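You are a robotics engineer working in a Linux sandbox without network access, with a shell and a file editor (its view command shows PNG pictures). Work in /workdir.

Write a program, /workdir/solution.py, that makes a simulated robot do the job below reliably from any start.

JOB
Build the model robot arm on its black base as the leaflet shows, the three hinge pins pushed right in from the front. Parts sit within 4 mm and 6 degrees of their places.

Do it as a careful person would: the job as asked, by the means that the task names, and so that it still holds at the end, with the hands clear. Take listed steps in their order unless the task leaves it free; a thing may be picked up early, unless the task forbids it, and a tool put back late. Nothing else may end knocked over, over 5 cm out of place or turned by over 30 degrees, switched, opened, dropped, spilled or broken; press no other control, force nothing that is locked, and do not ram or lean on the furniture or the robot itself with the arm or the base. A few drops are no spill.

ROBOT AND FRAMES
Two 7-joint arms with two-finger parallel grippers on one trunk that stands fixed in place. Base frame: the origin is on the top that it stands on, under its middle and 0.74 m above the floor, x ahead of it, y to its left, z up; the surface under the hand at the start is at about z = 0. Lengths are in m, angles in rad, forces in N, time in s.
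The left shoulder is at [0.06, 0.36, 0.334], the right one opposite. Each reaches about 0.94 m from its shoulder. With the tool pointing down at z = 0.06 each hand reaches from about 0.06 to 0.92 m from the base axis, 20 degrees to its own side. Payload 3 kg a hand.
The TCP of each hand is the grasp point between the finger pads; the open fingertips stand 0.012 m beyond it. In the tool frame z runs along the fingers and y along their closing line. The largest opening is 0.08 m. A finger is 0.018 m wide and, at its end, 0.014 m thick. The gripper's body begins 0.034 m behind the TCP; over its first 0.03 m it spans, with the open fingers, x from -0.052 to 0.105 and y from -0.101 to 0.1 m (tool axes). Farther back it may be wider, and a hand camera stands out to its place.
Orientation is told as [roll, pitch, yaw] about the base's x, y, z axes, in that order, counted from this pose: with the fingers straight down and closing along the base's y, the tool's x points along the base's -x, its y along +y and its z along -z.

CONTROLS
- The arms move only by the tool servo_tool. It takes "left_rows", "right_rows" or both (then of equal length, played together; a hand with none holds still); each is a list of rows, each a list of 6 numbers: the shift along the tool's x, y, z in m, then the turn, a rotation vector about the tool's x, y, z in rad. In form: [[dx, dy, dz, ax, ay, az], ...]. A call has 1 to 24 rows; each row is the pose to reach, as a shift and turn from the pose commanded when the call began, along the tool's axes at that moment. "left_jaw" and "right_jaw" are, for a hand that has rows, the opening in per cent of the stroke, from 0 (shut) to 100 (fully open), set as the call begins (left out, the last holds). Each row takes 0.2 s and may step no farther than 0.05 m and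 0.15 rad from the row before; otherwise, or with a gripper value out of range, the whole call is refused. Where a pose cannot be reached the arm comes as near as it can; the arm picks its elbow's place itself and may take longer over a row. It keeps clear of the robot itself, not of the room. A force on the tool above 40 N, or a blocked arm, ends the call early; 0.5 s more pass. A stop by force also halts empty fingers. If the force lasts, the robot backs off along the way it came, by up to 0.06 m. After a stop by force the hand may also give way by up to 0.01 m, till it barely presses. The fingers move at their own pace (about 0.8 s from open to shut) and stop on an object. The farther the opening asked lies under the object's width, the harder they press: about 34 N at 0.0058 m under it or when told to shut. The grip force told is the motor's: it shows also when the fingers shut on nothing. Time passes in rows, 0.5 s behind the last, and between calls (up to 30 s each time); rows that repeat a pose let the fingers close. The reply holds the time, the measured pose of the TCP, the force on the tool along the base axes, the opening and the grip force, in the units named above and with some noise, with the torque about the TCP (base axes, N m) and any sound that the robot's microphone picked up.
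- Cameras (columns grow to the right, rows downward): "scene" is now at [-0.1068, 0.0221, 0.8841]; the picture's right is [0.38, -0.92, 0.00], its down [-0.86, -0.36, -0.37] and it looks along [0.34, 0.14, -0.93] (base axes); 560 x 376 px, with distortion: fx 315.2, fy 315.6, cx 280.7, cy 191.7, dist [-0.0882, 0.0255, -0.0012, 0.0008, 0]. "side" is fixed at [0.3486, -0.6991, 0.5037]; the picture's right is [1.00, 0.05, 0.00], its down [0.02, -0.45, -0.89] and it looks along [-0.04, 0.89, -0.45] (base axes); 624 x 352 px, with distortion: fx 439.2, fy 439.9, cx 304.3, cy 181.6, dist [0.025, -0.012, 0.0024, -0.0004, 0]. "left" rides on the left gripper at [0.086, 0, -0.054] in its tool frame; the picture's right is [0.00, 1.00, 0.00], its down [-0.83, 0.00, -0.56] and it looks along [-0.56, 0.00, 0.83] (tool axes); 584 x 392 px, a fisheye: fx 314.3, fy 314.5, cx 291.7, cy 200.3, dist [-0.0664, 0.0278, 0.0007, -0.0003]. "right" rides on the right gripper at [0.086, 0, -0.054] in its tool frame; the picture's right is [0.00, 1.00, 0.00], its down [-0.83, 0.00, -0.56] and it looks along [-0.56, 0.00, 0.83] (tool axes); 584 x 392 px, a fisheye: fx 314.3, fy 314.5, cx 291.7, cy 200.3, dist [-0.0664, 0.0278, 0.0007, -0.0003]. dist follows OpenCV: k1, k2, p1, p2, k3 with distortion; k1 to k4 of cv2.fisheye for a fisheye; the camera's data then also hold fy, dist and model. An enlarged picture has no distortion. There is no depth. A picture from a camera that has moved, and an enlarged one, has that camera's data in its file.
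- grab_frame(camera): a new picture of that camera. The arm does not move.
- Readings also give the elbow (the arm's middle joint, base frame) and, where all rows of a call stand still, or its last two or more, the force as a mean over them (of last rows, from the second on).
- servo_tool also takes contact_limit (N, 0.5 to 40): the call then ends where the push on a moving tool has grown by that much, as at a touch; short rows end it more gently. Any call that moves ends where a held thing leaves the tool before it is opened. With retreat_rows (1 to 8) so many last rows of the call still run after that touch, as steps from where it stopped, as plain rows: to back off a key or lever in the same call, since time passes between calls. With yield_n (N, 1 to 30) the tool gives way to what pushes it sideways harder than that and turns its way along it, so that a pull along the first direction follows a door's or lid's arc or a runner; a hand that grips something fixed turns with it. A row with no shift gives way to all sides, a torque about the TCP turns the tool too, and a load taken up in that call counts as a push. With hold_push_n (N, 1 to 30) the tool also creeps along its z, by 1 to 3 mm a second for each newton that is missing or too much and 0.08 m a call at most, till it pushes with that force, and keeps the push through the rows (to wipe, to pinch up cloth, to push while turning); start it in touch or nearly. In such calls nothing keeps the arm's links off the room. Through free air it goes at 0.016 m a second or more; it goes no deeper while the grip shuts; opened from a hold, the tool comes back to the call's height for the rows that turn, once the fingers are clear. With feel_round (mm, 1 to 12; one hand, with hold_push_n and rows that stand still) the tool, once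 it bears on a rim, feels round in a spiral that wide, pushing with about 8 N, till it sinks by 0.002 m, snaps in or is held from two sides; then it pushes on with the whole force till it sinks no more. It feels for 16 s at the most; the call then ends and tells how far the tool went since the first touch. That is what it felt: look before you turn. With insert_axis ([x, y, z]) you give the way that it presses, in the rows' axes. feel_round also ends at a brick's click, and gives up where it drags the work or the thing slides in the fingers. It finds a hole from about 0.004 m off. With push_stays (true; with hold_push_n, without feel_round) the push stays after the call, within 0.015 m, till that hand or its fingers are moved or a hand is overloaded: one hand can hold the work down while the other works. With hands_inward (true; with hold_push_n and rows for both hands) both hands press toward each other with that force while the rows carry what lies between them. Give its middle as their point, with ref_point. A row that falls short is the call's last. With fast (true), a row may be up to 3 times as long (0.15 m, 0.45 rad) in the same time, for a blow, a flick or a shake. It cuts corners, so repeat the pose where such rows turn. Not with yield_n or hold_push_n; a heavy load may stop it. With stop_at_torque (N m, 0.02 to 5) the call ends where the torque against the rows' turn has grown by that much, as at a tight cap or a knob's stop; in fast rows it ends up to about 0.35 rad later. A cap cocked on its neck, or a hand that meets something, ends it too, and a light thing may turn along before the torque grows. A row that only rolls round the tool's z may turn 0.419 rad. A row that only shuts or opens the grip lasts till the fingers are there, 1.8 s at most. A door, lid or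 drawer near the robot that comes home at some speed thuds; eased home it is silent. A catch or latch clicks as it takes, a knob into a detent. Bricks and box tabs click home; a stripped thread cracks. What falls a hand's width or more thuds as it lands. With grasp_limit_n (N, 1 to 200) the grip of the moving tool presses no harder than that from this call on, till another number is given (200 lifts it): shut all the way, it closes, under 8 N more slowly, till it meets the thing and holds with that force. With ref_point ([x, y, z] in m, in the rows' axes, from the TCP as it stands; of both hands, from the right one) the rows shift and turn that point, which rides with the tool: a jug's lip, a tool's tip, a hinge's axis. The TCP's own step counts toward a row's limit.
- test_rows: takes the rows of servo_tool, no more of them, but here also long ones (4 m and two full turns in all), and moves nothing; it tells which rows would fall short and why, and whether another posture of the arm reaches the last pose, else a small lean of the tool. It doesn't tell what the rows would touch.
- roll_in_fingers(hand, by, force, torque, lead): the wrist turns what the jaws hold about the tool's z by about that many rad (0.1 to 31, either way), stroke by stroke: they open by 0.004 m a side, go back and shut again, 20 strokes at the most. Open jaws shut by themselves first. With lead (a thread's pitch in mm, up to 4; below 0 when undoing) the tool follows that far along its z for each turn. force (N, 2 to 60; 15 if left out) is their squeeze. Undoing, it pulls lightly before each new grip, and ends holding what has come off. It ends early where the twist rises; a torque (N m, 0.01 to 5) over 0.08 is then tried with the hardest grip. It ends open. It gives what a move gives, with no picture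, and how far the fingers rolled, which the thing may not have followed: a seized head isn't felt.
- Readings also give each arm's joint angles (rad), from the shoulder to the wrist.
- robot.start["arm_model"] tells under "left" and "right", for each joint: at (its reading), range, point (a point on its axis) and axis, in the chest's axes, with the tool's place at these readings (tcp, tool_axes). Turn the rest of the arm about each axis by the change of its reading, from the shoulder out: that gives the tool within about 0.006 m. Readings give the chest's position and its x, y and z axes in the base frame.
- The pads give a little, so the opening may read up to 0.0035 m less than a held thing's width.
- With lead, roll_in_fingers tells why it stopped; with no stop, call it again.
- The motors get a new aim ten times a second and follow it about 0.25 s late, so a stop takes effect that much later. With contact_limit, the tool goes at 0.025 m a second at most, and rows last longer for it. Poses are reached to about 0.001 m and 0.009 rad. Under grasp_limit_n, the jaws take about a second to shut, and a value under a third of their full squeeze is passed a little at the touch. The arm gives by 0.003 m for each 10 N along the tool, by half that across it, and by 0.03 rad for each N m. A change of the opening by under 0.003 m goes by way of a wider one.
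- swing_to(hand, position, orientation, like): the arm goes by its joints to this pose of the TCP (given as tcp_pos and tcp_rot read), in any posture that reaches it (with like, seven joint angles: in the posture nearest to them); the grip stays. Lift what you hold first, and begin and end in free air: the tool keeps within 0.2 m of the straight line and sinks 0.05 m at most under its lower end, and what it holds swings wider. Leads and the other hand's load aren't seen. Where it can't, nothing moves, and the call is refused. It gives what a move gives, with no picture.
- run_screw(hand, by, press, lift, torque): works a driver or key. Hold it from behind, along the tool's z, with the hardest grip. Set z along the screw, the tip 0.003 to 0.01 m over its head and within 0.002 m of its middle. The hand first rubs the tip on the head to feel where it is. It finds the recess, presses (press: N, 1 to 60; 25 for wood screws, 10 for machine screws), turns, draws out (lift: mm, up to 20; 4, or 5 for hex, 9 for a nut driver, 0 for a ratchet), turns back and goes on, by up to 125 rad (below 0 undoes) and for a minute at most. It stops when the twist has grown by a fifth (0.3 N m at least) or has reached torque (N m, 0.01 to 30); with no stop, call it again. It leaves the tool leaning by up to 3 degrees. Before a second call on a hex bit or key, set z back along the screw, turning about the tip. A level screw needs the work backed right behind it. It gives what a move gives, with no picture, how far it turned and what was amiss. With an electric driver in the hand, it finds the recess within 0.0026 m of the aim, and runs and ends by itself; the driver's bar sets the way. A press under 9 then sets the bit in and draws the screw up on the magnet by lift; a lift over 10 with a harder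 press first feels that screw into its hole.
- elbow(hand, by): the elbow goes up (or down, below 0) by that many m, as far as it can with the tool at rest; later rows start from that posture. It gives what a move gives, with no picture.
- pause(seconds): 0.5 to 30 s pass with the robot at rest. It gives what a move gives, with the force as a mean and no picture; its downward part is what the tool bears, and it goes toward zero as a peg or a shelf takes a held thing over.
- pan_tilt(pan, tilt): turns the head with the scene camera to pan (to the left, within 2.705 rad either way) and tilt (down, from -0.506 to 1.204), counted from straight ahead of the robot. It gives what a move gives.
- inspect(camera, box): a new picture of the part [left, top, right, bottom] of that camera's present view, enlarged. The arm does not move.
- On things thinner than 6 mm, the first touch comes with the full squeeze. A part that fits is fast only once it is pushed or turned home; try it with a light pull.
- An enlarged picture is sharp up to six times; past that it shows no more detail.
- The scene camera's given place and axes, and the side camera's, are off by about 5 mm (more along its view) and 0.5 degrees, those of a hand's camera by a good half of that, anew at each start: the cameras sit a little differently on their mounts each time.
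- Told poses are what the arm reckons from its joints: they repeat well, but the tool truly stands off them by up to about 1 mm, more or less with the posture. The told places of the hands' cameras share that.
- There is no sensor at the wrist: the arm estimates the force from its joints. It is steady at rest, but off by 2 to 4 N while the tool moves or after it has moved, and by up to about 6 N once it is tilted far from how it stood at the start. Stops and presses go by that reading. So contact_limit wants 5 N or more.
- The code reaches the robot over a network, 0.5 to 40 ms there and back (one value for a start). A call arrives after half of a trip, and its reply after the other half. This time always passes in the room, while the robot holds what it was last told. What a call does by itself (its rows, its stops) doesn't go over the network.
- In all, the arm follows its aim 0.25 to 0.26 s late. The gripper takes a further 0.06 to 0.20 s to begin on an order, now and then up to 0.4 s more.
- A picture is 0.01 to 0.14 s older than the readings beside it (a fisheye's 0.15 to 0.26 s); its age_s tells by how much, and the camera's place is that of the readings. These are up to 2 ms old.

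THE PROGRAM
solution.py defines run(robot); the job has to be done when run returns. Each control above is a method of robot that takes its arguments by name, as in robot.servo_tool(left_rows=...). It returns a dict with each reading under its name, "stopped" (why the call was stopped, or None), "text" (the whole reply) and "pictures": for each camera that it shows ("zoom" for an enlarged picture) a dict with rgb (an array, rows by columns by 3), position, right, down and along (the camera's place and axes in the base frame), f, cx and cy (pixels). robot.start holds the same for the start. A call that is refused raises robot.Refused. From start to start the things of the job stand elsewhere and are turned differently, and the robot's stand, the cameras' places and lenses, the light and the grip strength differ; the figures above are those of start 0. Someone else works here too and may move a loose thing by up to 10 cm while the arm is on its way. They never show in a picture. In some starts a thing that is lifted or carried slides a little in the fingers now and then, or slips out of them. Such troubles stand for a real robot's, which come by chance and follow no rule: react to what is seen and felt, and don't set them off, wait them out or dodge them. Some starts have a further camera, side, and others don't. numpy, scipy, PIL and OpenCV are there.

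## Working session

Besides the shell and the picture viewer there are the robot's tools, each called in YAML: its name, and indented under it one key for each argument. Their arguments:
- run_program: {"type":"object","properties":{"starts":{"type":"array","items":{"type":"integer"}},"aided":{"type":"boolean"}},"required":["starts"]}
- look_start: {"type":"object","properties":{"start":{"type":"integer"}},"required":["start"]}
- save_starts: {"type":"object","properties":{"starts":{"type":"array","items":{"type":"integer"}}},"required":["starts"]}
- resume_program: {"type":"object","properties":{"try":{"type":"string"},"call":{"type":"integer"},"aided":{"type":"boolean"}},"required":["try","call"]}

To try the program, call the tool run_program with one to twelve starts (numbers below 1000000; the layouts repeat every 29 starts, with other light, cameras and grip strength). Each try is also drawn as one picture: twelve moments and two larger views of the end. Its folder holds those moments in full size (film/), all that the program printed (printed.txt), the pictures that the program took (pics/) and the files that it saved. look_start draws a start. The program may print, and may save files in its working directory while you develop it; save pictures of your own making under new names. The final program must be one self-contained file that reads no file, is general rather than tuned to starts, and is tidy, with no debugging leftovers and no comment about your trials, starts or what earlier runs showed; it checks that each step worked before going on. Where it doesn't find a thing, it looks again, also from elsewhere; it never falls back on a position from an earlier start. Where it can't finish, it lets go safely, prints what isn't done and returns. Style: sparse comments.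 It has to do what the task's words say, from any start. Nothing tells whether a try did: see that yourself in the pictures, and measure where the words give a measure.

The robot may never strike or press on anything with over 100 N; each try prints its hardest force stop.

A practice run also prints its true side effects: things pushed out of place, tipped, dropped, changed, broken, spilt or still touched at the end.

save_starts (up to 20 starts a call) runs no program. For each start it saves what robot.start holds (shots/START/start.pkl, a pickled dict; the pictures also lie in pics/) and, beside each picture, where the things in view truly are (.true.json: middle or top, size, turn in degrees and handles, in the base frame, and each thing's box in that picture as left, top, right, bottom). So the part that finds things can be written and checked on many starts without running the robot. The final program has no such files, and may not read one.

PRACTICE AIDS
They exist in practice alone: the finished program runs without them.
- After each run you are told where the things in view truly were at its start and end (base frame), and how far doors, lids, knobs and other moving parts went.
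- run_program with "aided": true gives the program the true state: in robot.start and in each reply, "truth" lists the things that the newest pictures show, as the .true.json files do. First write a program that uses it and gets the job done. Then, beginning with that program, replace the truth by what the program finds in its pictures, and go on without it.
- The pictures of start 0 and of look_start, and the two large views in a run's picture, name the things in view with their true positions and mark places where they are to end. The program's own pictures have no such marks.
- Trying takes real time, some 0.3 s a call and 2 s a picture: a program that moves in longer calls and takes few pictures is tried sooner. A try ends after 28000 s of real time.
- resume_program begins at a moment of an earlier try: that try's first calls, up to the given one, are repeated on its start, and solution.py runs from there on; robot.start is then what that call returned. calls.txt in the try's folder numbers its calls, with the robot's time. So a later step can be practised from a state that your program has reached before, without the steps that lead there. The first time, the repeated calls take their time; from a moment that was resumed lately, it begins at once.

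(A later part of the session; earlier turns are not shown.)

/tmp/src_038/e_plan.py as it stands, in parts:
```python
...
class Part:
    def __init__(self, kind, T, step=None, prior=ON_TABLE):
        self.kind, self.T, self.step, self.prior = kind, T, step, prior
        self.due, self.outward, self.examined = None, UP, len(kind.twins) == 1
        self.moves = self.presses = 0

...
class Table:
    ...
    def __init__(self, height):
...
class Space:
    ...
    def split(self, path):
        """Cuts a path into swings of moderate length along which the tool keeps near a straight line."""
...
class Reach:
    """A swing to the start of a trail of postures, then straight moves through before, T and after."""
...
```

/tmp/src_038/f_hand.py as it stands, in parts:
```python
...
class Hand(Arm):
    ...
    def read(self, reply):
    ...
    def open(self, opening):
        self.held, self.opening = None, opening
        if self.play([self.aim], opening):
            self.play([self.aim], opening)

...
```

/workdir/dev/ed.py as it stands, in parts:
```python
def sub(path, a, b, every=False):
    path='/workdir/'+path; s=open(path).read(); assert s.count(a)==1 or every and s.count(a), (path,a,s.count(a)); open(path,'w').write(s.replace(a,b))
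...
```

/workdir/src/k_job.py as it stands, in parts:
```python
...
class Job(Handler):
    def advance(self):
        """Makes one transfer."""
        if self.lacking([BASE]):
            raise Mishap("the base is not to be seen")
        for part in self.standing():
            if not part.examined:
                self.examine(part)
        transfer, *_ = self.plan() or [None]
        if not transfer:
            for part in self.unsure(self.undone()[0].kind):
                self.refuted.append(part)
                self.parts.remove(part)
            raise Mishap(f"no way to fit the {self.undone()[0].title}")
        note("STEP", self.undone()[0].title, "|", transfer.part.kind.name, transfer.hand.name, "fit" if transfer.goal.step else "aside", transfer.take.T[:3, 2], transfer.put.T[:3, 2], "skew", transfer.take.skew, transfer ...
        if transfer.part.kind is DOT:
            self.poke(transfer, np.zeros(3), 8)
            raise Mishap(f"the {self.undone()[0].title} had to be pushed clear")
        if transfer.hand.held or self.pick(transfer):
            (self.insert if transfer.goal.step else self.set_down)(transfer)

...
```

```bash
cd /workdir; export OMP_NUM_THREADS=1 OPENBLAS_NUM_THREADS=1; sed -n 280,292p src/e_plan.py; sed -n 384,406p src/e_plan.py; grep -n "Reach(" src/*.py | cut -c1-160; sed -n 92,102p src/f_hand.py | cut -c1-170; grep -n "skew\|Reach(" dev/hooks.py dev/mock.py dev/sim.py | cut -c1-120
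```

```text
class Reach:
    """A swing to the start of a trail of postures, then straight moves through before, T and after."""

    def __init__(self, before, T, after, opening, skew, trails, costs):
        self.before, self.T, self.after, self.opening, self.skew = before, T, after, opening, skew
        self.trails, self.costs, self.cost, self.trail = trails, costs, costs.min(), trails[costs.argmin()]


def squeeze_cost(room):
    """The cost of the room (poses, points) left round the fingers and round the hand's body."""
    fingers, body = room
    def reach(self, T, grip, skew):
        if skew:
            swept = apply(T @ inv(grip.T), self.part.kind.shape.points[::10])
            if self.obstacles.room(np.c_[swept[:, :2], np.maximum(swept[:, 2], 8 * MM)]).min() < 3 * MM:
                return None
        first, loaded = self.loaded_path(T, grip)
        second, empty, opening = self.empty_path(T, span(grip.width, skew)) if loaded else (np.inf, None, None)
        if not empty:
            return None
        before, after = (empty, loaded) if self.taking else (loaded[::-1], empty)
        arm, gear = self.space.arm, hand_balls(opening, self.space.arm.side)
        q = arm.solve(before[0])[0]
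        costs = self.arm_cost(q, gear) if len(q) else np.array([np.inf])
        if costs.min() == np.inf:
            return None
        trails, ok = arm.follow(q[np.argsort(costs)[:min(14, np.isfinite(costs).sum())]],
                                through(before + [T] + after, 30 * MM))
        if not ok.any():
            return None
        costs = self.arm_cost(trails[ok].reshape(-1, 7), gear).reshape(ok.sum(), -1).max(1)
        costs += max(first, second) + 0.3 * min(first, second) + lean_cost(T)
        return Reach(before, T, after, opening, skew, trails[ok], costs) if costs.min() < np.inf else None

src/e_plan.py:405:        return Reach(before, T, after, opening, skew, trails[ok], costs) if costs.min() < np.inf else None
        self.aim = self.T

    def read(self, reply):
        name = self.name
        self.T = pose(Rotation.from_euler("xyz", reply[name + "_tcp_rot"]).as_matrix() @ FINGERS_DOWN,
                      reply[name + "_tcp_pos"])
        self.q, self.width = np.array(reply[name + "_joint angles"]), reply[name + "_grip_width"]
        self.force = np.array(reply.get(name + "_mean force", reply[name + "_contact_force"]))
        self.camera.told = self.T @ MOUNT
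        if self.held:
            self.held.T = self.T @ inv(self.grip.T)
```

```bash
cd /workdir; export OMP_NUM_THREADS=1 OPENBLAS_NUM_THREADS=1; python - <<'E'
exec(open('dev/ed.py').read())
sub('src/e_plan.py','def __init__(self, before, T, after, opening, skew, trails, costs):','def __init__(self, before, T, after, opening, trails, costs):')
sub('src/e_plan.py','self.before, self.T, self.after, self.opening, self.skew = before, T, after, opening, skew','self.before, self.T, self.after, self.opening = before, T, after, opening')
sub('src/e_plan.py','Reach(before, T, after, opening, skew, trails[ok], costs)','Reach(before, T, after, opening, trails[ok], costs)')
sub('src/k_job.py',' "skew", transfer.take.skew,','')
sub('src/f_hand.py','reply[name + "_contact_force"]))\n','reply[name + "_contact_force"]))  # dev\n')
E
python build.py; python dev/lint.py | cut -c1-100; cp solution.py /tmp/final_A.py; cp -r src /tmp/src_A; cat dev/endstate.py | head -40; ls runs | tail -3; ls runs/038_start54 | head -20
```

```text
2794 lines
unused globals ['run']
foreign attrs {'cache': 1086, 'as_matrix': 1327, 'as_rotvec': 59, 'vertices': 125, 'equations': 126,
unused attrs []
long lines 34
"""planner in the end state of a run"""
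exec(open('/workdir/dev/sim.py').read().split("if __name__")[0])
exec(open('/workdir/dev/rc.py').read())
def endstate(run, cls=None):
    d=calls(run)[0][2]; s=int(run.split('start')[1])%29
    d0=pickle.load(open(f'/workdir/shots/{s}/start.pkl','rb')); d=dict(d,pictures=d0['pictures'])
    class R: start=d
    j=(cls or Job)(R)
    for h in j.hands: h.q=PARKED.copy()
    j.table=Table(pickle.load(open(f'/workdir/runs/{run}/map.pkl','rb'))[0])
    steps={st.title:st for st in LEAFLET}
    j.parts=[Part(NAMES[n],T,steps.get(t)) for n,t,T in pickle.load(open(f'/workdir/runs/{run}/end.pkl','rb'))]
    return j
m27_2
m3_1
m7_2
calls.pkl
calls.txt
end.pkl
film
film.png
log.txt
looks.pkl
map.pkl
pics
printed.txt
solution.py
survey1.pkl
survey2.pkl
```

run_program:
  starts: [1000,1001,1002,1003,1004,1005]

```text
start 1000: the program ran to its end; ended at 1590 s after 1187 calls; force stops 0; side effects: none; picture: runs/040_start1000/film.png
truly, at the start (base frame, m): model base middle [0.316, 0.244, 0.032], turned 51.0 degrees; dial ring middle [0.182, 0.373, 0.005], turned 170.0 degrees; turret middle [0.077, 0.499, 0.035], turned 45.0 degrees; lower arm middle [0.305, 0.385, 0.01], turned -71.0 degrees; elbow housing middle [0.368, 0.52, 0.045], turned -122.0 degrees; forearm middle [0.124, 0.235, 0.016], turned 49.0 degrees; wrist housing middle [0.182, -0.167, 0.018], turned -26.0 degrees; hinge pin middle [0.271, 0.002, 0.014], turned -87.0 degrees; hinge pin middle [0.273, -0.049, 0.014], turned -87.0 degrees; hinge pin middle [0.275, -0.098, 0.014], turned -87.0 degrees; axis motor middle [0.194, 0.037, 0.02], turned 158.0 degrees; axis motor middle [0.276, 0.089, 0.02], turned -1.0 degrees; axis motor middle [0.264, -0.199, 0.02], turned 19.0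 degrees; tool flange middle [0.166, -0.087, 0.018], turned 15.0 degrees; stylus middle [0.346, -0.14, 0.046], turned -108.0 degrees; leaflet middle [0.57, 0.239, 0.133], turned -92.0 degrees
truly, at the end (base frame, m): model base middle [0.315, 0.244, 0.032], turned 51.0 degrees; dial ring middle [0.319, 0.248, 0.041], turned 51.0 degrees; turret middle [0.319, 0.249, 0.081], turned 51.0 degrees; lower arm middle [0.32, 0.249, 0.127], turned 51.0 degrees; elbow housing middle [0.306, 0.232, 0.186], turned 51.0 degrees; forearm middle [0.35, 0.286, 0.198], turned 51.0 degrees; wrist housing middle [0.386, 0.331, 0.195], turned 51.0 degrees; hinge pin middle [0.324, 0.246, 0.158], turned 51.0 degrees; hinge pin middle [0.377, 0.312, 0.196], turned 51.0 degrees; hinge pin middle [0.323, 0.245, 0.095], turned 51.0 degrees; axis motor middle [0.287, 0.208, 0.028], turned 28.0 degrees; axis motor middle [0.287, 0.208, 0.208], turned -22.0 degrees; axis motor middle [0.322, 0.25, 0.24], turned -126.0 degrees; tool flange middle [0.397, 0.345, 0.205], turned 96.0 degrees; stylus middle [0.397, 0.345, 0.199], turned -4.0 degrees
Setback: the right arm cannot follow its path
Setback: the left arm cannot follow its path
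Setback: the right arm cannot follow its path
Setback: the right arm cannot follow its path
Setback: the left arm cannot follow its path
Setback: the left arm cannot follow its path
Setback: the left arm cannot follow its path
Setback: the dial ring is not where it should be
Setback: the shoulder pin does not go in

start 1001: the program ran to its end; ended at 1209 s after 835 calls; force stops 0; side effects: none; picture: runs/040_start1001/film.png
truly, at the start (base frame, m): model base middle [0.359, 0.243, 0.032], turned -166.0 degrees; dial ring middle [0.197, 0.288, 0.005], turned 60.0 degrees; turret middle [0.309, 0.547, 0.035], turned -135.0 degrees; lower arm middle [0.357, 0.351, 0.01], turned -88.0 degrees; elbow housing middle [0.348, 0.423, 0.045], turned -177.0 degrees; forearm middle [0.286, -0.219, 0.016], turned 175.0 degrees; wrist housing middle [0.473, 0.22, 0.018], turned 87.0 degrees; hinge pin middle [0.278, -0.036, 0.014], turned -110.0 degrees; hinge pin middle [0.26, -0.083, 0.014], turned -110.0 degrees; hinge pin middle [0.243, -0.129, 0.014], turned -110.0 degrees; axis motor middle [0.24, 0.117, 0.02], turned -164.0 degrees; axis motor middle [0.092, 0.082, 0.02], turned -161.0 degrees; axis motor middle [0.178, -0.198, 0.02], turned 154.0 degrees; tool flange middle [0.484, 0.02, 0.018], turned 176.0 degrees; stylus middle [0.402, -0.145, 0.046], turned -90.0 degrees; leaflet middle [0.638, 0.181, 0.133], turned -96.0 degrees
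truly, at the end (base frame, m): model base middle [0.359, 0.243, 0.032], turned -166.0 degrees; dial ring middle [0.353, 0.242, 0.041], turned 14.0 degrees; turret middle [0.353, 0.242, 0.081], turned -166.0 degrees; lower arm middle [0.352, 0.242, 0.127], turned 14.0 degrees; elbow housing middle [0.373, 0.247, 0.186], turned -166.0 degrees; forearm middle [0.305, 0.229, 0.198], turned -165.0 degrees; wrist housing middle [0.25, 0.214, 0.194], turned -165.0 degrees; hinge pin middle [0.351, 0.246, 0.158], turned -166.0 degrees; hinge pin middle [0.352, 0.247, 0.096], turned -166.0 degrees; hinge pin middle [0.268, 0.224, 0.195], turned -165.0 degrees; axis motor middle [0.402, 0.254, 0.208], turned 101.0 degrees; axis motor middle [0.35, 0.241, 0.24], turned 94.0 degrees; axis motor middle [0.404, 0.254, 0.028], turned -175.0 degrees; tool flange middle [0.233, 0.209, 0.205], turned -47.0 degrees; stylus middle [0.233, 0.21, 0.198], turned -34.0 degrees

start 1002: the program ran to its end; ended at 1091 s after 747 calls; force stops 0; side effects: none; picture: runs/040_start1002/film.png
truly, at the start (base frame, m): model base middle [0.336, 0.219, 0.032], turned -123.0 degrees; dial ring middle [0.184, 0.166, 0.005], turned -73.0 degrees; turret middle [0.453, 0.467, 0.035], turned -92.0 degrees; lower arm middle [0.382, 0.377, 0.01], turned -63.0 degrees; elbow housing middle [0.256, 0.43, 0.045], turned 67.0 degrees; forearm middle [0.128, -0.126, 0.016], turned -119.0 degrees; wrist housing middle [0.251, 0.082, 0.018], turned 164.0 degrees; hinge pin middle [0.321, -0.001, 0.014], turned -86.0 degrees; hinge pin middle [0.325, -0.052, 0.014], turned -86.0 degrees; hinge pin middle [0.328, -0.101, 0.014], turned -86.0 degrees; axis motor middle [0.535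, -0.174, 0.02], turned 143.0 degrees; axis motor middle [0.256, -0.107, 0.02], turned -37.0 degrees; axis motor middle [0.282, -0.165, 0.02], turned 134.0 degrees; tool flange middle [0.448, 0.173, 0.018], turned 17.0 degrees; stylus middle [0.402, -0.174, 0.046], turned -91.0 degrees; leaflet middle [0.607, 0.108, 0.133], turned -83.0 degrees
truly, at the end (base frame, m): model base middle [0.337, 0.214, 0.032], turned -151.0 degrees; dial ring middle [0.332, 0.21, 0.041], turned -61.0 degrees; turret middle [0.332, 0.211, 0.081], turned -151.0 degrees; lower arm middle [0.332, 0.211, 0.127], turned 30.0 degrees; elbow housing middle [0.351, 0.221, 0.186], turned -150.0 degrees; forearm middle [0.29, 0.185, 0.198], turned -149.0 degrees; wrist housing middle [0.241, 0.155, 0.195], turned -148.0 degrees; hinge pin middle [0.256, 0.17, 0.195], turned -148.0 degrees; hinge pin middle [0.329, 0.215, 0.096], turned -150.0 degrees; hinge pin middle [0.329, 0.215, 0.158], turned 31.0 degrees; axis motor middle [0.377, 0.236, 0.028], turned -19.0 degrees; axis motor middle [0.329, 0.209, 0.24], turned 52.0 degrees; axis motor middle [0.376, 0.236, 0.208], turned -152.0 degrees; tool flange middle [0.226, 0.146, 0.205], turned 149.0 degrees; stylus middle [0.226, 0.146, 0.198], turned -133.0 degrees

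start 1003: the program ran to its end; ended at 1211 s after 871 calls; force stops 0; side effects: none; picture: runs/040_start1003/film.png
truly, at the start (base frame, m): model base middle [0.294, 0.408, 0.032], turned -91.0 degrees; dial ring middle [0.242, 0.609, 0.005], turned 85.0 degrees; turret middle [0.163, 0.51, 0.035], turned -173.0 degrees; lower arm middle [0.378, 0.592, 0.01], turned -100.0 degrees; elbow housing middle [0.324, 0.758, 0.045], turned -157.0 degrees; forearm middle [0.009, 0.185, 0.016], turned 118.0 degrees; wrist housing middle [0.219, -0.024, 0.018], turned -14.0 degrees; hinge pin middle [0.34, 0.21, 0.014], turned -97.0 degrees; hinge pin middle [0.333, 0.159, 0.014], turned -97.0 degrees; hinge pin middle [0.327, 0.111, 0.014], turned -97.0 degrees; axis motor middle [0.395, 0.498, 0.02], turned 22.0 degrees; axis motor middle [0.219, 0.275, 0.02], turned -27.0 degrees; axis motor middle [0.151, 0.252, 0.02], turned 87.0 degrees; tool flange middle [0.154, 0.2, 0.018], turned 103.0 degrees; stylus middle [0.421, 0.005, 0.046], turned -86.0 degrees; leaflet middle [0.569, 0.43, 0.133], turned -86.0 degrees
truly, at the end (base frame, m): model base middle [0.34, 0.406, 0.032], turned -64.0 degrees; dial ring middle [0.343, 0.4, 0.041], turned -153.0 degrees; turret middle [0.343, 0.4, 0.081], turned 117.0 degrees; lower arm middle [0.343, 0.4, 0.127], turned -63.0 degrees; elbow housing middle [0.333, 0.419, 0.186], turned -63.0 degrees; forearm middle [0.366, 0.356, 0.198], turned -62.0 degrees; wrist housing middle [0.393, 0.306, 0.194], turned -62.0 degrees; hinge pin middle [0.338, 0.398, 0.096], turned -63.0 degrees; hinge pin middle [0.339, 0.397, 0.158], turned -63.0 degrees; hinge pin middle [0.379, 0.322, 0.195], turned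 -62.0 degrees; axis motor middle [0.344, 0.397, 0.24], turned -168.0 degrees; axis motor middle [0.32, 0.447, 0.028], turned 117.0 degrees; axis motor middle [0.32, 0.445, 0.208], turned 58.0 degrees; tool flange middle [0.401, 0.29, 0.205], turned 78.0 degrees; stylus middle [0.401, 0.291, 0.198], turned -81.0 degrees

start 1004: the program ran to its end; ended at 1038 s after 758 calls; force stops 0; side effects: none; picture: runs/040_start1004/film.png
truly, at the start (base frame, m): model base middle [0.354, 0.236, 0.032], turned -69.0 degrees; dial ring middle [0.172, 0.211, 0.005], turned 159.0 degrees; turret middle [0.179, 0.439, 0.035], turned 108.0 degrees; lower arm middle [0.371, 0.355, 0.01], turned -89.0 degrees; elbow housing middle [0.319, 0.414, 0.045], turned 6.0 degrees; forearm middle [0.161, 0.014, 0.016], turned -3.0 degrees; wrist housing middle [0.279, 0.082, 0.018], turned 57.0 degrees; hinge pin middle [0.292, -0.012, 0.014], turned -85.0 degrees; hinge pin middle [0.296, -0.063, 0.014], turned -85.0 degrees; hinge pin middle [0.3, -0.112, 0.014], turned -85.0 degrees; axis motor middle [0.488, 0.312, 0.02], turned -63.0 degrees; axis motor middle [0.171, 0.073, 0.02], turned -175.0 degrees; axis motor middle [0.184, -0.246, 0.02], turned -124.0 degrees; tool flange middle [0.504, -0.067, 0.018], turned 159.0 degrees; stylus middle [0.418, -0.174, 0.046], turned -89.0 degrees; leaflet middle [0.653, 0.194, 0.133], turned -86.0 degrees
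truly, at the end (base frame, m): model base middle [0.354, 0.236, 0.032], turned -69.0 degrees; dial ring middle [0.357, 0.231, 0.041], turned 112.0 degrees; turret middle [0.356, 0.231, 0.081], turned 112.0 degrees; lower arm middle [0.356, 0.23, 0.127], turned 112.0 degrees; elbow housing middle [0.348, 0.25, 0.186], turned -68.0 degrees; forearm middle [0.375, 0.185, 0.198], turned -68.0 degrees; wrist housing middle [0.397, 0.132, 0.194], turned -68.0 degrees; hinge pin middle [0.351, 0.229, 0.096], turned -68.0 degrees; hinge pin middle [0.384, 0.149, 0.195], turned -68.0 degrees; hinge pin middle [0.352, 0.228, 0.158], turned -68.0 degrees; axis motor middle [0.358, 0.228, 0.24], turned 51.0 degrees; axis motor middle [0.337, 0.278, 0.208], turned 162.0 degrees; axis motor middle [0.338, 0.279, 0.028], turned -84.0 degrees; tool flange middle [0.404, 0.116, 0.205], turned 176.0 degrees; stylus middle [0.404, 0.116, 0.198], turned -84.0 degrees

start 1005: the program ran to its end; ended at 1143 s after 855 calls; force stops 0; side effects: none; picture: runs/040_start1005/film.png
truly, at the start (base frame, m): model base middle [0.319, 0.13, 0.032], turned -80.0 degrees; dial ring middle [0.175, -0.002, 0.005], turned -8.0 degrees; turret middle [0.107, 0.127, 0.035], turned 31.0 degrees; lower arm middle [0.243, 0.281, 0.01], turned -128.0 degrees; elbow housing middle [0.442, 0.108, 0.045], turned -80.0 degrees; forearm middle [0.183, -0.121, 0.016], turned 55.0 degrees; wrist housing middle [0.275, -0.011, 0.018], turned -155.0 degrees; hinge pin middle [0.336, -0.105, 0.014], turned -95.0 degrees; hinge pin middle [0.332, -0.156, 0.014], turned -95.0 degrees; hinge pin middle [0.328, -0.205, 0.014], turned -95.0 degrees; axis motor middle [0.471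, -0.107, 0.02], turned 118.0 degrees; axis motor middle [0.173, -0.23, 0.02], turned -70.0 degrees; axis motor middle [0.472, -0.167, 0.02], turned 109.0 degrees; tool flange middle [0.259, -0.213, 0.018], turned -120.0 degrees; stylus middle [0.415, -0.268, 0.046], turned -87.0 degrees; leaflet middle [0.637, 0.072, 0.133], turned -82.0 degrees
truly, at the end (base frame, m): model base middle [0.319, 0.13, 0.032], turned -80.0 degrees; dial ring middle [0.321, 0.125, 0.041], turned 100.0 degrees; turret middle [0.321, 0.124, 0.081], turned -80.0 degrees; lower arm middle [0.321, 0.124, 0.127], turned 100.0 degrees; elbow housing middle [0.317, 0.145, 0.186], turned -80.0 degrees; forearm middle [0.329, 0.075, 0.198], turned -80.0 degrees; wrist housing middle [0.34, 0.02, 0.194], turned -80.0 degrees; hinge pin middle [0.331, 0.038, 0.195], turned -81.0 degrees; hinge pin middle [0.316, 0.123, 0.096], turned -79.0 degrees; hinge pin middle [0.316, 0.122, 0.158], turned -80.0 degrees; axis motor middle [0.321, 0.121, 0.241], turned 162.0 degrees; axis motor middle [0.312, 0.176, 0.028], turned -12.0 degrees; axis motor middle [0.312, 0.174, 0.208], turned -178.0 degrees; tool flange middle [0.343, 0.002, 0.205], turned 122.0 degrees; stylus middle [0.343, 0.002, 0.198], turned -35.0 degrees
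Setback: the left hand did not get through: stopped in row 9 (left hand): the held thing left the tool; the commanded pose is now the measured one
Setback: the right hand did not get through: stopped in row 8 (right hand): the held thing left the tool; the commanded pose is now the measured one
```

```bash
cd /workdir; ls runs/040_start1000; cat > dev/judge.py <<'E'
"""judge the end truth lines pasted into a file"""
import re,sys,numpy as np
for line in open(sys.argv[1]):
    if not line.strip(): continue
    name,rest=line.split(':',1)
    items=[(m[0].strip(),np.array(eval(m[1]))*1e3,float(m[2])) for m in re.findall(r'([a-z ]+?) middle (\[[^\]]*\]), turned (-?[\d.]+)',rest)]
    b=items[0]; a=np.radians(b[2]); R=np.array([[np.cos(a),np.sin(a),0],[-np.sin(a),np.cos(a),0],[0,0,1]])
    o=b[1]*(1,1,0)
    out=sorted((n,tuple(int(round(v)) for v in R@(p-o)),int((h-b[2]+180)%360-180)) for n,p,h in items[1:])
    print(name,' '.join(f"{n.split()[-1] if n.split()[0] in('axis','hinge','tool','dial') else n.split()[0]}{p}".replace(' ','')+(f'{h:+d}' if n.split()[0] in('elbow','forearm','wrist','turret','lower') else '') for n,p,h in out))
E
cat > /tmp/t40.txt <<'E'
1000: model base middle [0.315, 0.244, 0.032], turned 51.0 degrees; dial ring middle [0.319, 0.248, 0.041], turned 51.0 degrees; turret middle [0.319, 0.249, 0.081], turned 51.0 degrees; lower arm middle [0.32, 0.249, 0.127], turned 51.0 degrees; elbow housing middle [0.306, 0.232, 0.186], turned 51.0 degrees; forearm middle [0.35, 0.286, 0.198], turned 51.0 degrees; wrist housing middle [0.386, 0.331, 0.195], turned 51.0 degrees; hinge pin middle [0.324, 0.246, 0.158], turned 51.0 degrees; hinge pin middle [0.377, 0.312, 0.196], turned 51.0 degrees; hinge pin middle [0.323, 0.245, 0.095], turned 51.0 degrees; axis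 motor middle [0.287, 0.208, 0.028], turned 28.0 degrees; axis motor middle [0.287, 0.208, 0.208], turned -22.0 degrees; axis motor middle [0.322, 0.25, 0.24], turned -126.0 degrees; tool flange middle [0.397, 0.345, 0.205], turned 96.0 degrees; stylus middle [0.397, 0.345, 0.199], turned -4.0 degrees
1001: model base middle [0.359, 0.243, 0.032], turned -166.0 degrees; dial ring middle [0.353, 0.242, 0.041], turned 14.0 degrees; turret middle [0.353, 0.242, 0.081], turned -166.0 degrees; lower arm middle [0.352, 0.242, 0.127], turned 14.0 degrees; elbow housing middle [0.373, 0.247, 0.186], turned -166.0 degrees; forearm middle [0.305, 0.229, 0.198], turned -165.0 degrees; wrist housing middle [0.25, 0.214, 0.194], turned -165.0 degrees; hinge pin middle [0.351, 0.246, 0.158], turned -166.0 degrees; hinge pin middle [0.352, 0.247, 0.096], turned -166.0 degrees; hinge pin middle [0.268, 0.224, 0.195], turned -165.0 degrees; axis motor middle [0.402, 0.254, 0.208], turned 101.0 degrees; axis motor middle [0.35, 0.241, 0.24], turned 94.0 degrees; axis motor middle [0.404, 0.254, 0.028], turned -175.0 degrees; tool flange middle [0.233, 0.209, 0.205], turned -47.0 degrees; stylus middle [0.233, 0.21, 0.198], turned -34.0 degrees
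1002: model base middle [0.337, 0.214, 0.032], turned -151.0 degrees; dial ring middle [0.332, 0.21, 0.041], turned -61.0 degrees; turret middle [0.332, 0.211, 0.081], turned -151.0 degrees; lower arm middle [0.332, 0.211, 0.127], turned 30.0 degrees; elbow housing middle [0.351, 0.221, 0.186], turned -150.0 degrees; forearm middle [0.29, 0.185, 0.198], turned -149.0 degrees; wrist housing middle [0.241, 0.155, 0.195], turned -148.0 degrees; hinge pin middle [0.256, 0.17, 0.195], turned -148.0 degrees; hinge pin middle [0.329, 0.215, 0.096], turned -150.0 degrees; hinge pin middle [0.329, 0.215, 0.158], turned 31.0 degrees; axis motor middle [0.377, 0.236, 0.028], turned -19.0 degrees; axis motor middle [0.329, 0.209, 0.24], turned 52.0 degrees; axis motor middle [0.376, 0.236, 0.208], turned -152.0 degrees; tool flange middle [0.226, 0.146, 0.205], turned 149.0 degrees; stylus middle [0.226, 0.146, 0.198], turned -133.0 degrees
1003: model base middle [0.34, 0.406, 0.032], turned -64.0 degrees; dial ring middle [0.343, 0.4, 0.041], turned -153.0 degrees; turret middle [0.343, 0.4, 0.081], turned 117.0 degrees; lower arm middle [0.343, 0.4, 0.127], turned -63.0 degrees; elbow housing middle [0.333, 0.419, 0.186], turned -63.0 degrees; forearm middle [0.366, 0.356, 0.198], turned -62.0 degrees; wrist housing middle [0.393, 0.306, 0.194], turned -62.0 degrees; hinge pin middle [0.338, 0.398, 0.096], turned -63.0 degrees; hinge pin middle [0.339, 0.397, 0.158], turned -63.0 degrees; hinge pin middle [0.379, 0.322, 0.195], turned -62.0 degrees; axis motor middle [0.344, 0.397, 0.24], turned -168.0 degrees; axis motor middle [0.32, 0.447, 0.028], turned 117.0 degrees; axis motor middle [0.32, 0.445, 0.208], turned 58.0 degrees; tool flange middle [0.401, 0.29, 0.205], turned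 78.0 degrees; stylus middle [0.401, 0.291, 0.198], turned -81.0 degrees
1004: model base middle [0.354, 0.236, 0.032], turned -69.0 degrees; dial ring middle [0.357, 0.231, 0.041], turned 112.0 degrees; turret middle [0.356, 0.231, 0.081], turned 112.0 degrees; lower arm middle [0.356, 0.23, 0.127], turned 112.0 degrees; elbow housing middle [0.348, 0.25, 0.186], turned -68.0 degrees; forearm middle [0.375, 0.185, 0.198], turned -68.0 degrees; wrist housing middle [0.397, 0.132, 0.194], turned -68.0 degrees; hinge pin middle [0.351, 0.229, 0.096], turned -68.0 degrees; hinge pin middle [0.384, 0.149, 0.195], turned -68.0 degrees; hinge pin middle [0.352, 0.228, 0.158], turned -68.0 degrees; axis motor middle [0.358, 0.228, 0.24], turned 51.0 degrees; axis motor middle [0.337, 0.278, 0.208], turned 162.0 degrees; axis motor middle [0.338, 0.279, 0.028], turned -84.0 degrees; tool flange middle [0.404, 0.116, 0.205], turned 176.0 degrees; stylus middle [0.404, 0.116, 0.198], turned -84.0 degrees
1005: model base middle [0.319, 0.13, 0.032], turned -80.0 degrees; dial ring middle [0.321, 0.125, 0.041], turned 100.0 degrees; turret middle [0.321, 0.124, 0.081], turned -80.0 degrees; lower arm middle [0.321, 0.124, 0.127], turned 100.0 degrees; elbow housing middle [0.317, 0.145, 0.186], turned -80.0 degrees; forearm middle [0.329, 0.075, 0.198], turned -80.0 degrees; wrist housing middle [0.34, 0.02, 0.194], turned -80.0 degrees; hinge pin middle [0.331, 0.038, 0.195], turned -81.0 degrees; hinge pin middle [0.316, 0.123, 0.096], turned -79.0 degrees; hinge pin middle [0.316, 0.122, 0.158], turned -80.0 degrees; axis motor middle [0.321, 0.121, 0.241], turned 162.0 degrees; axis motor middle [0.312, 0.176, 0.028], turned -12.0 degrees; axis motor middle [0.312, 0.174, 0.208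], turned -178.0 degrees; tool flange middle [0.343, 0.002, 0.205], turned 122.0 degrees; stylus middle [0.343, 0.002, 0.198], turned -35.0 degrees
E
python dev/judge.py /tmp/t40.txt; sed -n '/^LEAFLET/,/^$/p' src/b_parts.py | cut -c1-170
```

```text
calls.txt
film
film.png
pics
printed.txt
solution.py
1000 motor(-46,-1,28) motor(-46,-1,208) motor(9,-2,240) ring(6,-1,41) elbow(-15,-1,186)+0 forearm(55,-1,198)+0 pin(6,-6,95) pin(7,-6,158) pin(92,-5,196) lower(7,-1,127)+0 stylus(130,0,199) flange(130,0,205) turret(6,0,81)+0 wrist(112,0,195)+0
1001 motor(-46,0,28) motor(-44,0,208) motor(9,0,240) ring(6,0,41) elbow(-15,0,186)+0 forearm(56,1,198)+1 pin(6,-6,96) pin(7,-5,158) pin(93,-4,195) lower(7,-1,127)-180 stylus(130,2,198) flange(130,3,205) turret(6,0,81)+0 wrist(113,2,194)+1
1002 motor(-46,0,28) motor(-45,0,208) motor(9,0,240) ring(6,1,41) elbow(-16,1,186)+1 forearm(55,3,198)+2 pin(7,-5,96) pin(7,-5,158) pin(92,-1,195) lower(6,0,127)-179 stylus(130,6,198) flange(130,6,205) turret(6,0,81)+0 wrist(113,5,195)+3
1003 motor(-46,0,28) motor(-44,-1,208) motor(10,0,240) ring(7,0,41) elbow(-15,-1,186)+1 forearm(56,1,198)+2 pin(6,-5,96) pin(8,-5,158) pin(93,-2,195) lower(7,0,127)+1 stylus(130,4,198) flange(131,4,205) turret(7,0,81)-179 wrist(113,4,194)+2
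1004 motor(-46,0,28) motor(-45,-1,208) motor(9,1,240) ring(6,1,41) elbow(-15,-1,186)+1 forearm(55,1,198)+1 pin(5,-5,96) pin(7,-5,158) pin(92,-3,195) lower(6,0,127)-179 stylus(130,4,198) flange(130,4,205) turret(5,0,81)-179 wrist(113,3,194)+1
1005 motor(-47,1,28) motor(-45,1,208) motor(9,0,241) ring(5,1,41) elbow(-15,1,186)+0 forearm(56,0,198)+0 pin(6,-4,96) pin(7,-4,158) pin(93,-4,195) lower(6,1,127)-180 stylus(130,1,198) flange(130,1,205) turret(6,1,81)+0 wrist(112,2,194)+0
LEAFLET = (
    Step("dial ring", RING, BASE, at(z=36), -EZ, 28),
    Step("turret", TURRET, BASE, at(z=46), -EZ, 18),
    Step("lower arm", LOWER_ARM, TURRET, at(z=81.3), -EZ, 44),
    Step("shoulder pin", PIN, TURRET, at(0, 23, 50.3, LEVEL), EY, 43),
    Step("elbow housing", ELBOW, LOWER_ARM, at(z=13.1), -EZ, 42),
    Step("elbow pin", PIN, ELBOW, at(0, 23, 18, LEVEL), EY, 43),
    Step("base motor", MOTOR, BASE, at(-52.4, 0, 8), -EZ, 10),
    Step("shelf motor", MOTOR, ELBOW, at(-53.1, 0, 46), -EZ, 10),
    Step("top motor", MOTOR, ELBOW, at(0, 0, 80), -EZ, 10),
    Step("forearm", FOREARM, ELBOW, at(47, 0, 60), -EX, 30),
    Step("wrist housing", WRIST, FOREARM, at(21), -EX, 32),
    Step("wrist pin", PIN, WRIST, at(16, 23, 0, LEVEL), EY, 43),
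    Step("tool flange", FLANGE, WRIST, at(54, 0, -6.5), -EZ, 24.5),
    Step("stylus", STYLUS, FLANGE, at(z=-30), -EZ, 66),
)
```

View /workdir/runs/040_start1000/film.png

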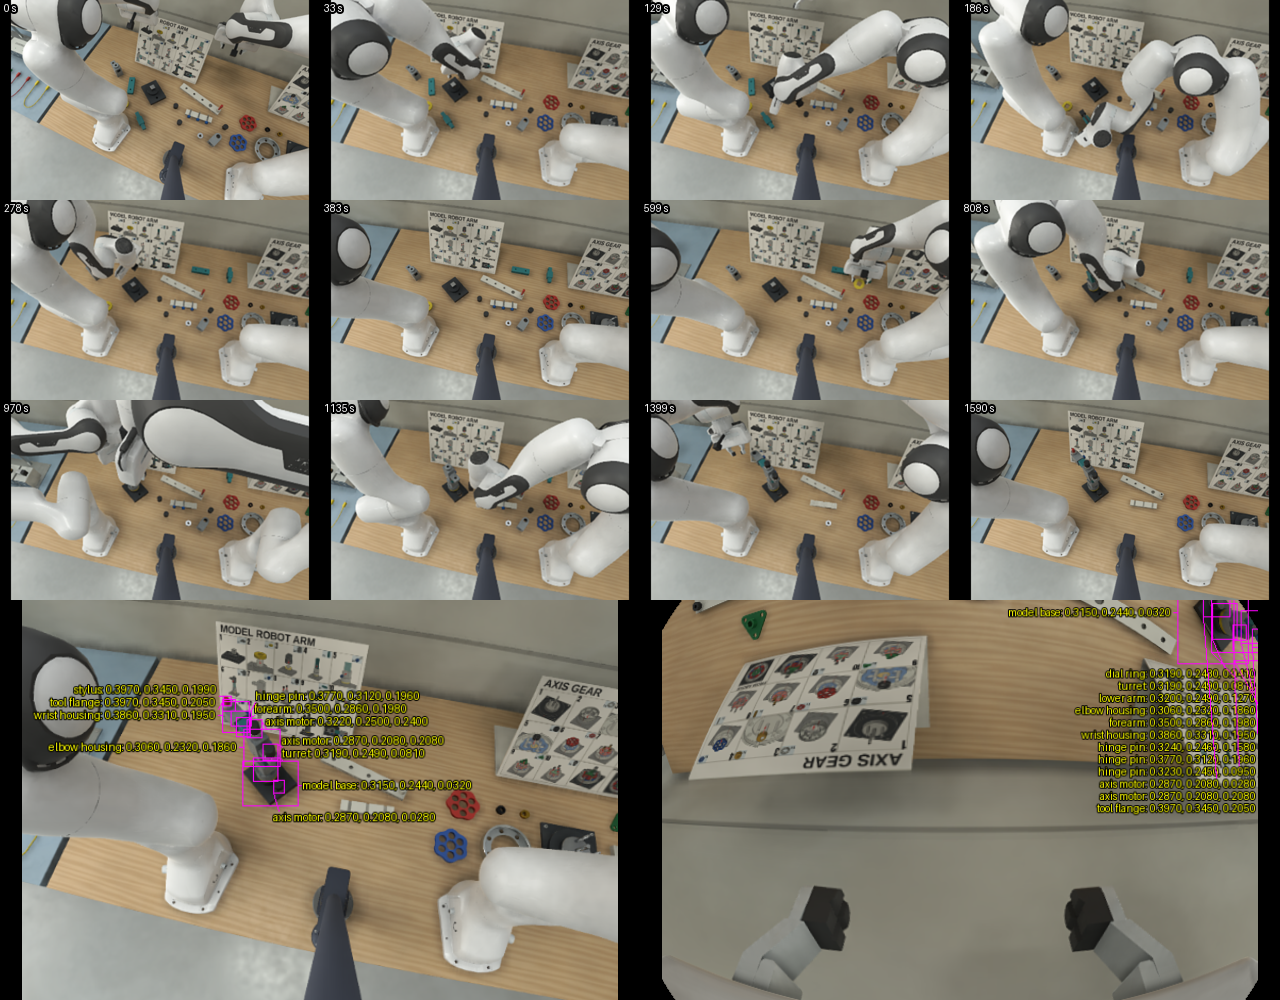

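run_program:
  starts: [1006,1007,1008,1009,1010,1011]

```text
start 1006: the program ran to its end; ended at 1037 s after 809 calls; force stops 0; side effects: none; picture: runs/041_start1006/film.png
truly, at the start (base frame, m): model base middle [0.302, 0.118, 0.032], turned -79.0 degrees; dial ring middle [0.432, 0.399, 0.005], turned -164.0 degrees; turret middle [0.2, 0.302, 0.035], turned 174.0 degrees; lower arm middle [0.345, 0.263, 0.01], turned -126.0 degrees; elbow housing middle [0.136, 0.127, 0.045], turned 37.0 degrees; forearm middle [0.315, -0.029, 0.016], turned -83.0 degrees; wrist housing middle [0.065, -0.189, 0.018], turned -18.0 degrees; hinge pin middle [0.311, -0.142, 0.014], turned -92.0 degrees; hinge pin middle [0.31, -0.192, 0.014], turned -92.0 degrees; hinge pin middle [0.308, -0.242, 0.014], turned -92.0 degrees; axis motor middle [0.443, 0.078, 0.02], turned 28.0 degrees; axis motor middle [0.147, -0.025, 0.02], turned -131.0 degrees; axis motor middle [0.403, -0.39, 0.02], turned 170.0 degrees; tool flange middle [0.195, -0.259, 0.018], turned 114.0 degrees; stylus middle [0.425, -0.298, 0.046], turned -95.0 degrees; parts rack middle [0.435, -0.176, 0.018], turned -95.0 degrees
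truly, at the end (base frame, m): model base middle [0.303, 0.118, 0.032], turned -79.0 degrees; dial ring middle [0.304, 0.112, 0.041], turned -80.0 degrees; turret middle [0.304, 0.112, 0.081], turned 101.0 degrees; lower arm middle [0.304, 0.111, 0.127], turned 101.0 degrees; elbow housing middle [0.299, 0.133, 0.186], turned -79.0 degrees; forearm middle [0.313, 0.063, 0.198], turned -79.0 degrees; wrist housing middle [0.323, 0.008, 0.194], turned -79.0 degrees; hinge pin middle [0.298, 0.11, 0.158], turned -79.0 degrees; hinge pin middle [0.298, 0.111, 0.096], turned -78.0 degrees; hinge pin middle [0.314, 0.026, 0.195], turned -79.0 degrees; axis motor middle [0.294, 0.162, 0.208], turned -32.0 degrees; axis motor middle [0.294, 0.163, 0.028], turned -38.0 degrees; axis motor middle [0.304, 0.108, 0.24], turned -174.0 degrees; tool flange middle [0.327, -0.01, 0.205], turned -87.0 degrees; stylus middle [0.327, -0.01, 0.198], turned -48.0 degrees
Setback: the left hand did not get through: stopped in row 8 (left hand): the held thing left the tool; the commanded pose is now the measured one

start 1007: the program ran to its end; ended at 1020 s after 796 calls; force stops 0; side effects: none; picture: runs/041_start1007/film.png
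truly, at the start (base frame, m): model base middle [0.324, 0.134, 0.032], turned 15.0 degrees; dial ring middle [0.431, 0.368, 0.005], turned 68.0 degrees; turret middle [0.209, 0.276, 0.035], turned 3.0 degrees; lower arm middle [0.388, 0.248, 0.01], turned -87.0 degrees; elbow housing middle [0.307, 0.405, 0.045], turned 139.0 degrees; forearm middle [0.229, -0.102, 0.016], turned -35.0 degrees; wrist housing middle [0.183, 0.054, 0.018], turned 134.0 degrees; hinge pin middle [0.328, -0.085, 0.014], turned -92.0 degrees; hinge pin middle [0.326, -0.136, 0.014], turned -92.0 degrees; hinge pin middle [0.324, -0.185, 0.014], turned -92.0 degrees; axis motor middle [0.14, -0.132, 0.02], turned -81.0 degrees; axis motor middle [0.465, 0.1, 0.02], turned -29.0 degrees; axis motor middle [0.557, -0.245, 0.02], turned -70.0 degrees; tool flange middle [0.255, -0.207, 0.018], turned -24.0 degrees; stylus middle [0.405, -0.297, 0.046], turned -90.0 degrees; parts rack middle [0.405, -0.175, 0.018], turned -90.0 degrees
truly, at the end (base frame, m): model base middle [0.324, 0.134, 0.032], turned 15.0 degrees; dial ring middle [0.33, 0.135, 0.041], turned -164.0 degrees; turret middle [0.33, 0.136, 0.081], turned 16.0 degrees; lower arm middle [0.331, 0.136, 0.127], turned 16.0 degrees; elbow housing middle [0.31, 0.13, 0.186], turned 16.0 degrees; forearm middle [0.378, 0.15, 0.198], turned 16.0 degrees; wrist housing middle [0.432, 0.166, 0.194], turned 16.0 degrees; hinge pin middle [0.332, 0.131, 0.096], turned 15.0 degrees; hinge pin middle [0.333, 0.132, 0.158], turned 15.0 degrees; hinge pin middle [0.415, 0.156, 0.195], turned 16.0 degrees; axis motor middle [0.282, 0.123, 0.208], turned -24.0 degrees; axis motor middle [0.334, 0.138, 0.24], turned 68.0 degrees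; axis motor middle [0.28, 0.122, 0.028], turned -49.0 degrees; tool flange middle [0.45, 0.171, 0.205], turned -18.0 degrees; stylus middle [0.449, 0.171, 0.198], turned -18.0 degrees

start 1008: the program ran to its end; ended at 1547 s after 1203 calls; force stops 0; side effects: none; picture: runs/041_start1008/film.png
truly, at the start (base frame, m): model base middle [0.304, -0.029, 0.032], turned -80.0 degrees; dial ring middle [0.35, 0.186, 0.005], turned -55.0 degrees; turret middle [0.173, 0.073, 0.035], turned 148.0 degrees; lower arm middle [0.444, 0.149, 0.01], turned -102.0 degrees; elbow housing middle [0.462, 0.23, 0.02], turned -81.0 degrees; forearm middle [0.13, -0.051, 0.016], turned -4.0 degrees; wrist housing middle [0.303, -0.38, 0.018], turned -107.0 degrees; hinge pin middle [0.298, -0.206, 0.014], turned -120.0 degrees; hinge pin middle [0.272, -0.25, 0.014], turned -120.0 degrees; hinge pin middle [0.248, -0.293, 0.014], turned -120.0 degrees; axis motor middle [0.475, -0.204, 0.02], turned -40.0 degrees; axis motor middle [0.529, -0.36, 0.02], turned 12.0 degrees; axis motor middle [0.397, 0.045, 0.02], turned -104.0 degrees; tool flange middle [0.149, -0.163, 0.018], turned 118.0 degrees; stylus middle [0.417, -0.428, 0.046], turned -90.0 degrees; leaflet middle [0.621, -0.06, 0.133], turned -87.0 degrees
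truly, at the end (base frame, m): model base middle [0.304, -0.029, 0.032], turned -80.0 degrees; dial ring middle [0.305, -0.035, 0.041], turned -170.0 degrees; turret middle [0.305, -0.035, 0.081], turned 101.0 degrees; lower arm middle [0.305, -0.035, 0.127], turned 101.0 degrees; elbow housing middle [0.301, -0.014, 0.186], turned -79.0 degrees; forearm middle [0.314, -0.083, 0.198], turned -79.0 degrees; wrist housing middle [0.326, -0.139, 0.195], turned -79.0 degrees; hinge pin middle [0.3, -0.036, 0.096], turned -79.0 degrees; hinge pin middle [0.3, -0.037, 0.158], turned -80.0 degrees; hinge pin middle [0.317, -0.12, 0.195], turned -80.0 degrees; axis motor middle [0.306, -0.038, 0.24], turned -36.0 degrees; axis motor middle [0.296, 0.016, 0.028], turned 173.0 degrees; axis motor middle [0.296, 0.015, 0.208], turned -33.0 degrees; tool flange middle [0.329, -0.157, 0.205], turned 170.0 degrees; stylus middle [0.329, -0.156, 0.199], turned -136.0 degrees
Setback: no way for the right arm
Setback: the wrist pin had to be pushed clear
Setback: the left hand did not get through: stopped in row 13 (left hand): the force on the tool changed by as much as was asked; the commanded pose now lies on the row's line, as far along as the tool got

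start 1009: the program ran to its end; ended at 1046 s after 792 calls; force stops 0; side effects: none; picture: runs/041_start1009/film.png
truly, at the start (base frame, m): model base middle [0.249, 0.067, 0.032], turned 117.0 degrees; dial ring middle [0.188, 0.231, 0.005], turned 115.0 degrees; turret middle [0.361, 0.273, 0.035], turned 170.0 degrees; lower arm middle [0.306, 0.193, 0.01], turned -92.0 degrees; elbow housing middle [0.41, 0.022, 0.045], turned -94.0 degrees; forearm middle [0.23, -0.35, 0.016], turned 142.0 degrees; wrist housing middle [0.124, -0.077, 0.018], turned -100.0 degrees; hinge pin middle [0.273, -0.14, 0.014], turned -81.0 degrees; hinge pin middle [0.282, -0.19, 0.014], turned -81.0 degrees; hinge pin middle [0.289, -0.239, 0.014], turned -81.0 degrees; axis motor middle [0.319, -0.409, 0.02], turned 141.0 degrees; axis motor middle [0.224, -0.091, 0.02], turned -84.0 degrees; axis motor middle [0.418, -0.37, 0.02], turned -55.0 degrees; tool flange middle [0.318, -0.072, 0.018], turned 113.0 degrees; stylus middle [0.413, -0.31, 0.046], turned -83.0 degrees; leaflet middle [0.582, -0.032, 0.133], turned -90.0 degrees
truly, at the end (base frame, m): model base middle [0.249, 0.067, 0.032], turned 117.0 degrees; dial ring middle [0.246, 0.072, 0.041], turned 117.0 degrees; turret middle [0.246, 0.072, 0.081], turned 117.0 degrees; lower arm middle [0.246, 0.072, 0.127], turned 118.0 degrees; elbow housing middle [0.256, 0.053, 0.186], turned 118.0 degrees; forearm middle [0.223, 0.116, 0.198], turned 118.0 degrees; wrist housing middle [0.196, 0.166, 0.194], turned 118.0 degrees; hinge pin middle [0.25, 0.075, 0.158], turned 118.0 degrees; hinge pin middle [0.21, 0.15, 0.195], turned 117.0 degrees; hinge pin middle [0.251, 0.074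, 0.096], turned 117.0 degrees; axis motor middle [0.269, 0.027, 0.208], turned 38.0 degrees; axis motor middle [0.244, 0.075, 0.24], turned -26.0 degrees; axis motor middle [0.269, 0.025, 0.028], turned -123.0 degrees; tool flange middle [0.188, 0.182, 0.205], turned 166.0 degrees; stylus middle [0.188, 0.181, 0.198], turned -94.0 degrees

start 1010: the program ran to its end; ended at 1221 s after 910 calls; force stops 0; side effects: none; picture: runs/041_start1010/film.png
truly, at the start (base frame, m): model base middle [0.319, 0.009, 0.032], turned 92.0 degrees; dial ring middle [0.272, 0.251, 0.005], turned -173.0 degrees; turret middle [0.163, 0.276, 0.035], turned 96.0 degrees; lower arm middle [0.379, 0.183, 0.01], turned -95.0 degrees; elbow housing middle [0.394, 0.325, 0.045], turned -164.0 degrees; forearm middle [0.478, -0.209, 0.016], turned 90.0 degrees; wrist housing middle [0.093, -0.057, 0.018], turned -63.0 degrees; hinge pin middle [0.281, -0.142, 0.014], turned -116.0 degrees; hinge pin middle [0.259, -0.188, 0.014], turned -116.0 degrees; hinge pin middle [0.238, -0.232, 0.014], turned -116.0 degrees; axis motor middle [0.202, 0.119, 0.02], turned 116.0 degrees; axis motor middle [0.442, -0.05, 0.02], turned -48.0 degrees; axis motor middle [0.429, 0.065, 0.02], turned -107.0 degrees; tool flange middle [0.285, -0.398, 0.018], turned 46.0 degrees; stylus middle [0.404, -0.368, 0.046], turned -90.0 degrees; leaflet middle [0.642, 0.022, 0.133], turned -83.0 degrees
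truly, at the end (base frame, m): model base middle [0.319, 0.009, 0.032], turned 92.0 degrees; dial ring middle [0.318, 0.015, 0.041], turned 91.0 degrees; turret middle [0.318, 0.015, 0.081], turned 92.0 degrees; lower arm middle [0.318, 0.016, 0.127], turned -87.0 degrees; elbow housing middle [0.32, -0.006, 0.186], turned 93.0 degrees; forearm middle [0.316, 0.065, 0.198], turned 93.0 degrees; wrist housing middle [0.313, 0.122, 0.194], turned 93.0 degrees; hinge pin middle [0.324, 0.016, 0.096], turned 92.0 degrees; hinge pin middle [0.324, 0.017, 0.158], turned 93.0 degrees; hinge pin middle [0.319, 0.102, 0.195], turned 92.0 degrees; axis motor middle [0.32, -0.037, 0.028], turned -44.0 degrees; axis motor middle [0.321, -0.035, 0.208], turned -51.0 degrees; axis motor middle [0.318, 0.019, 0.24], turned -131.0 degrees; tool flange middle [0.311, 0.14, 0.205], turned -98.0 degrees; stylus middle [0.311, 0.139, 0.198], turned 26.0 degrees
Setback: the right arm was stopped: stopped (right hand): the held thing left the tool; the commanded pose is now the measured one
Setback: the wrist pin had to be pushed clear

start 1011: the program ran to its end; ended at 1163 s after 878 calls; force stops 0; side effects: none; picture: runs/041_start1011/film.png
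truly, at the start (base frame, m): model base middle [0.332, 0.169, 0.032], turned 130.0 degrees; dial ring middle [0.182, 0.059, 0.005], turned 93.0 degrees; turret middle [0.241, 0.445, 0.035], turned 58.0 degrees; lower arm middle [0.345, 0.348, 0.01], turned -94.0 degrees; elbow housing middle [0.187, 0.332, 0.045], turned 80.0 degrees; forearm middle [0.169, 0.196, 0.016], turned -44.0 degrees; wrist housing middle [0.138, -0.183, 0.018], turned -163.0 degrees; hinge pin middle [0.327, -0.055, 0.014], turned -90.0 degrees; hinge pin middle [0.327, -0.105, 0.014], turned -90.0 degrees; hinge pin middle [0.327, -0.155, 0.014], turned -90.0 degrees; axis motor middle [0.334, 0.039, 0.02], turned 169.0 degrees; axis motor middle [0.023, -0.189, 0.02], turned 10.0 degrees; axis motor middle [0.349, -0.255, 0.02], turned -42.0 degrees; tool flange middle [0.25, -0.099, 0.018], turned -43.0 degrees; stylus middle [0.42, -0.232, 0.046], turned -87.0 degrees; leaflet middle [0.601, 0.04, 0.133], turned -79.0 degrees
truly, at the end (base frame, m): model base middle [0.332, 0.169, 0.032], turned 130.0 degrees; dial ring middle [0.328, 0.173, 0.041], turned 41.0 degrees; turret middle [0.328, 0.173, 0.081], turned -49.0 degrees; lower arm middle [0.328, 0.174, 0.127], turned 131.0 degrees; elbow housing middle [0.342, 0.157, 0.186], turned 131.0 degrees; forearm middle [0.295, 0.21, 0.198], turned 132.0 degrees; wrist housing middle [0.257, 0.252, 0.195], turned 132.0 degrees; hinge pin middle [0.332, 0.177, 0.096], turned 131.0 degrees; hinge pin middle [0.331, 0.177, 0.158], turned 131.0 degrees; hinge pin middle [0.274, 0.241, 0.196], turned 132.0 degrees; axis motor middle [0.362, 0.134, 0.028], turned -98.0 degrees; axis motor middle [0.326, 0.175, 0.24], turned -148.0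 degrees; axis motor middle [0.361, 0.135, 0.208], turned -80.0 degrees; tool flange middle [0.244, 0.265, 0.206], turned -68.0 degrees; stylus middle [0.244, 0.265, 0.199], turned -123.0 degrees
Setback: the right hand did not get through: stopped in row 9 (right hand): the held thing left the tool; the commanded pose is now the measured one
Setback: the right hand did not get through: stopped in row 8 (right hand): the held thing left the tool; the commanded pose is now the measured one
```

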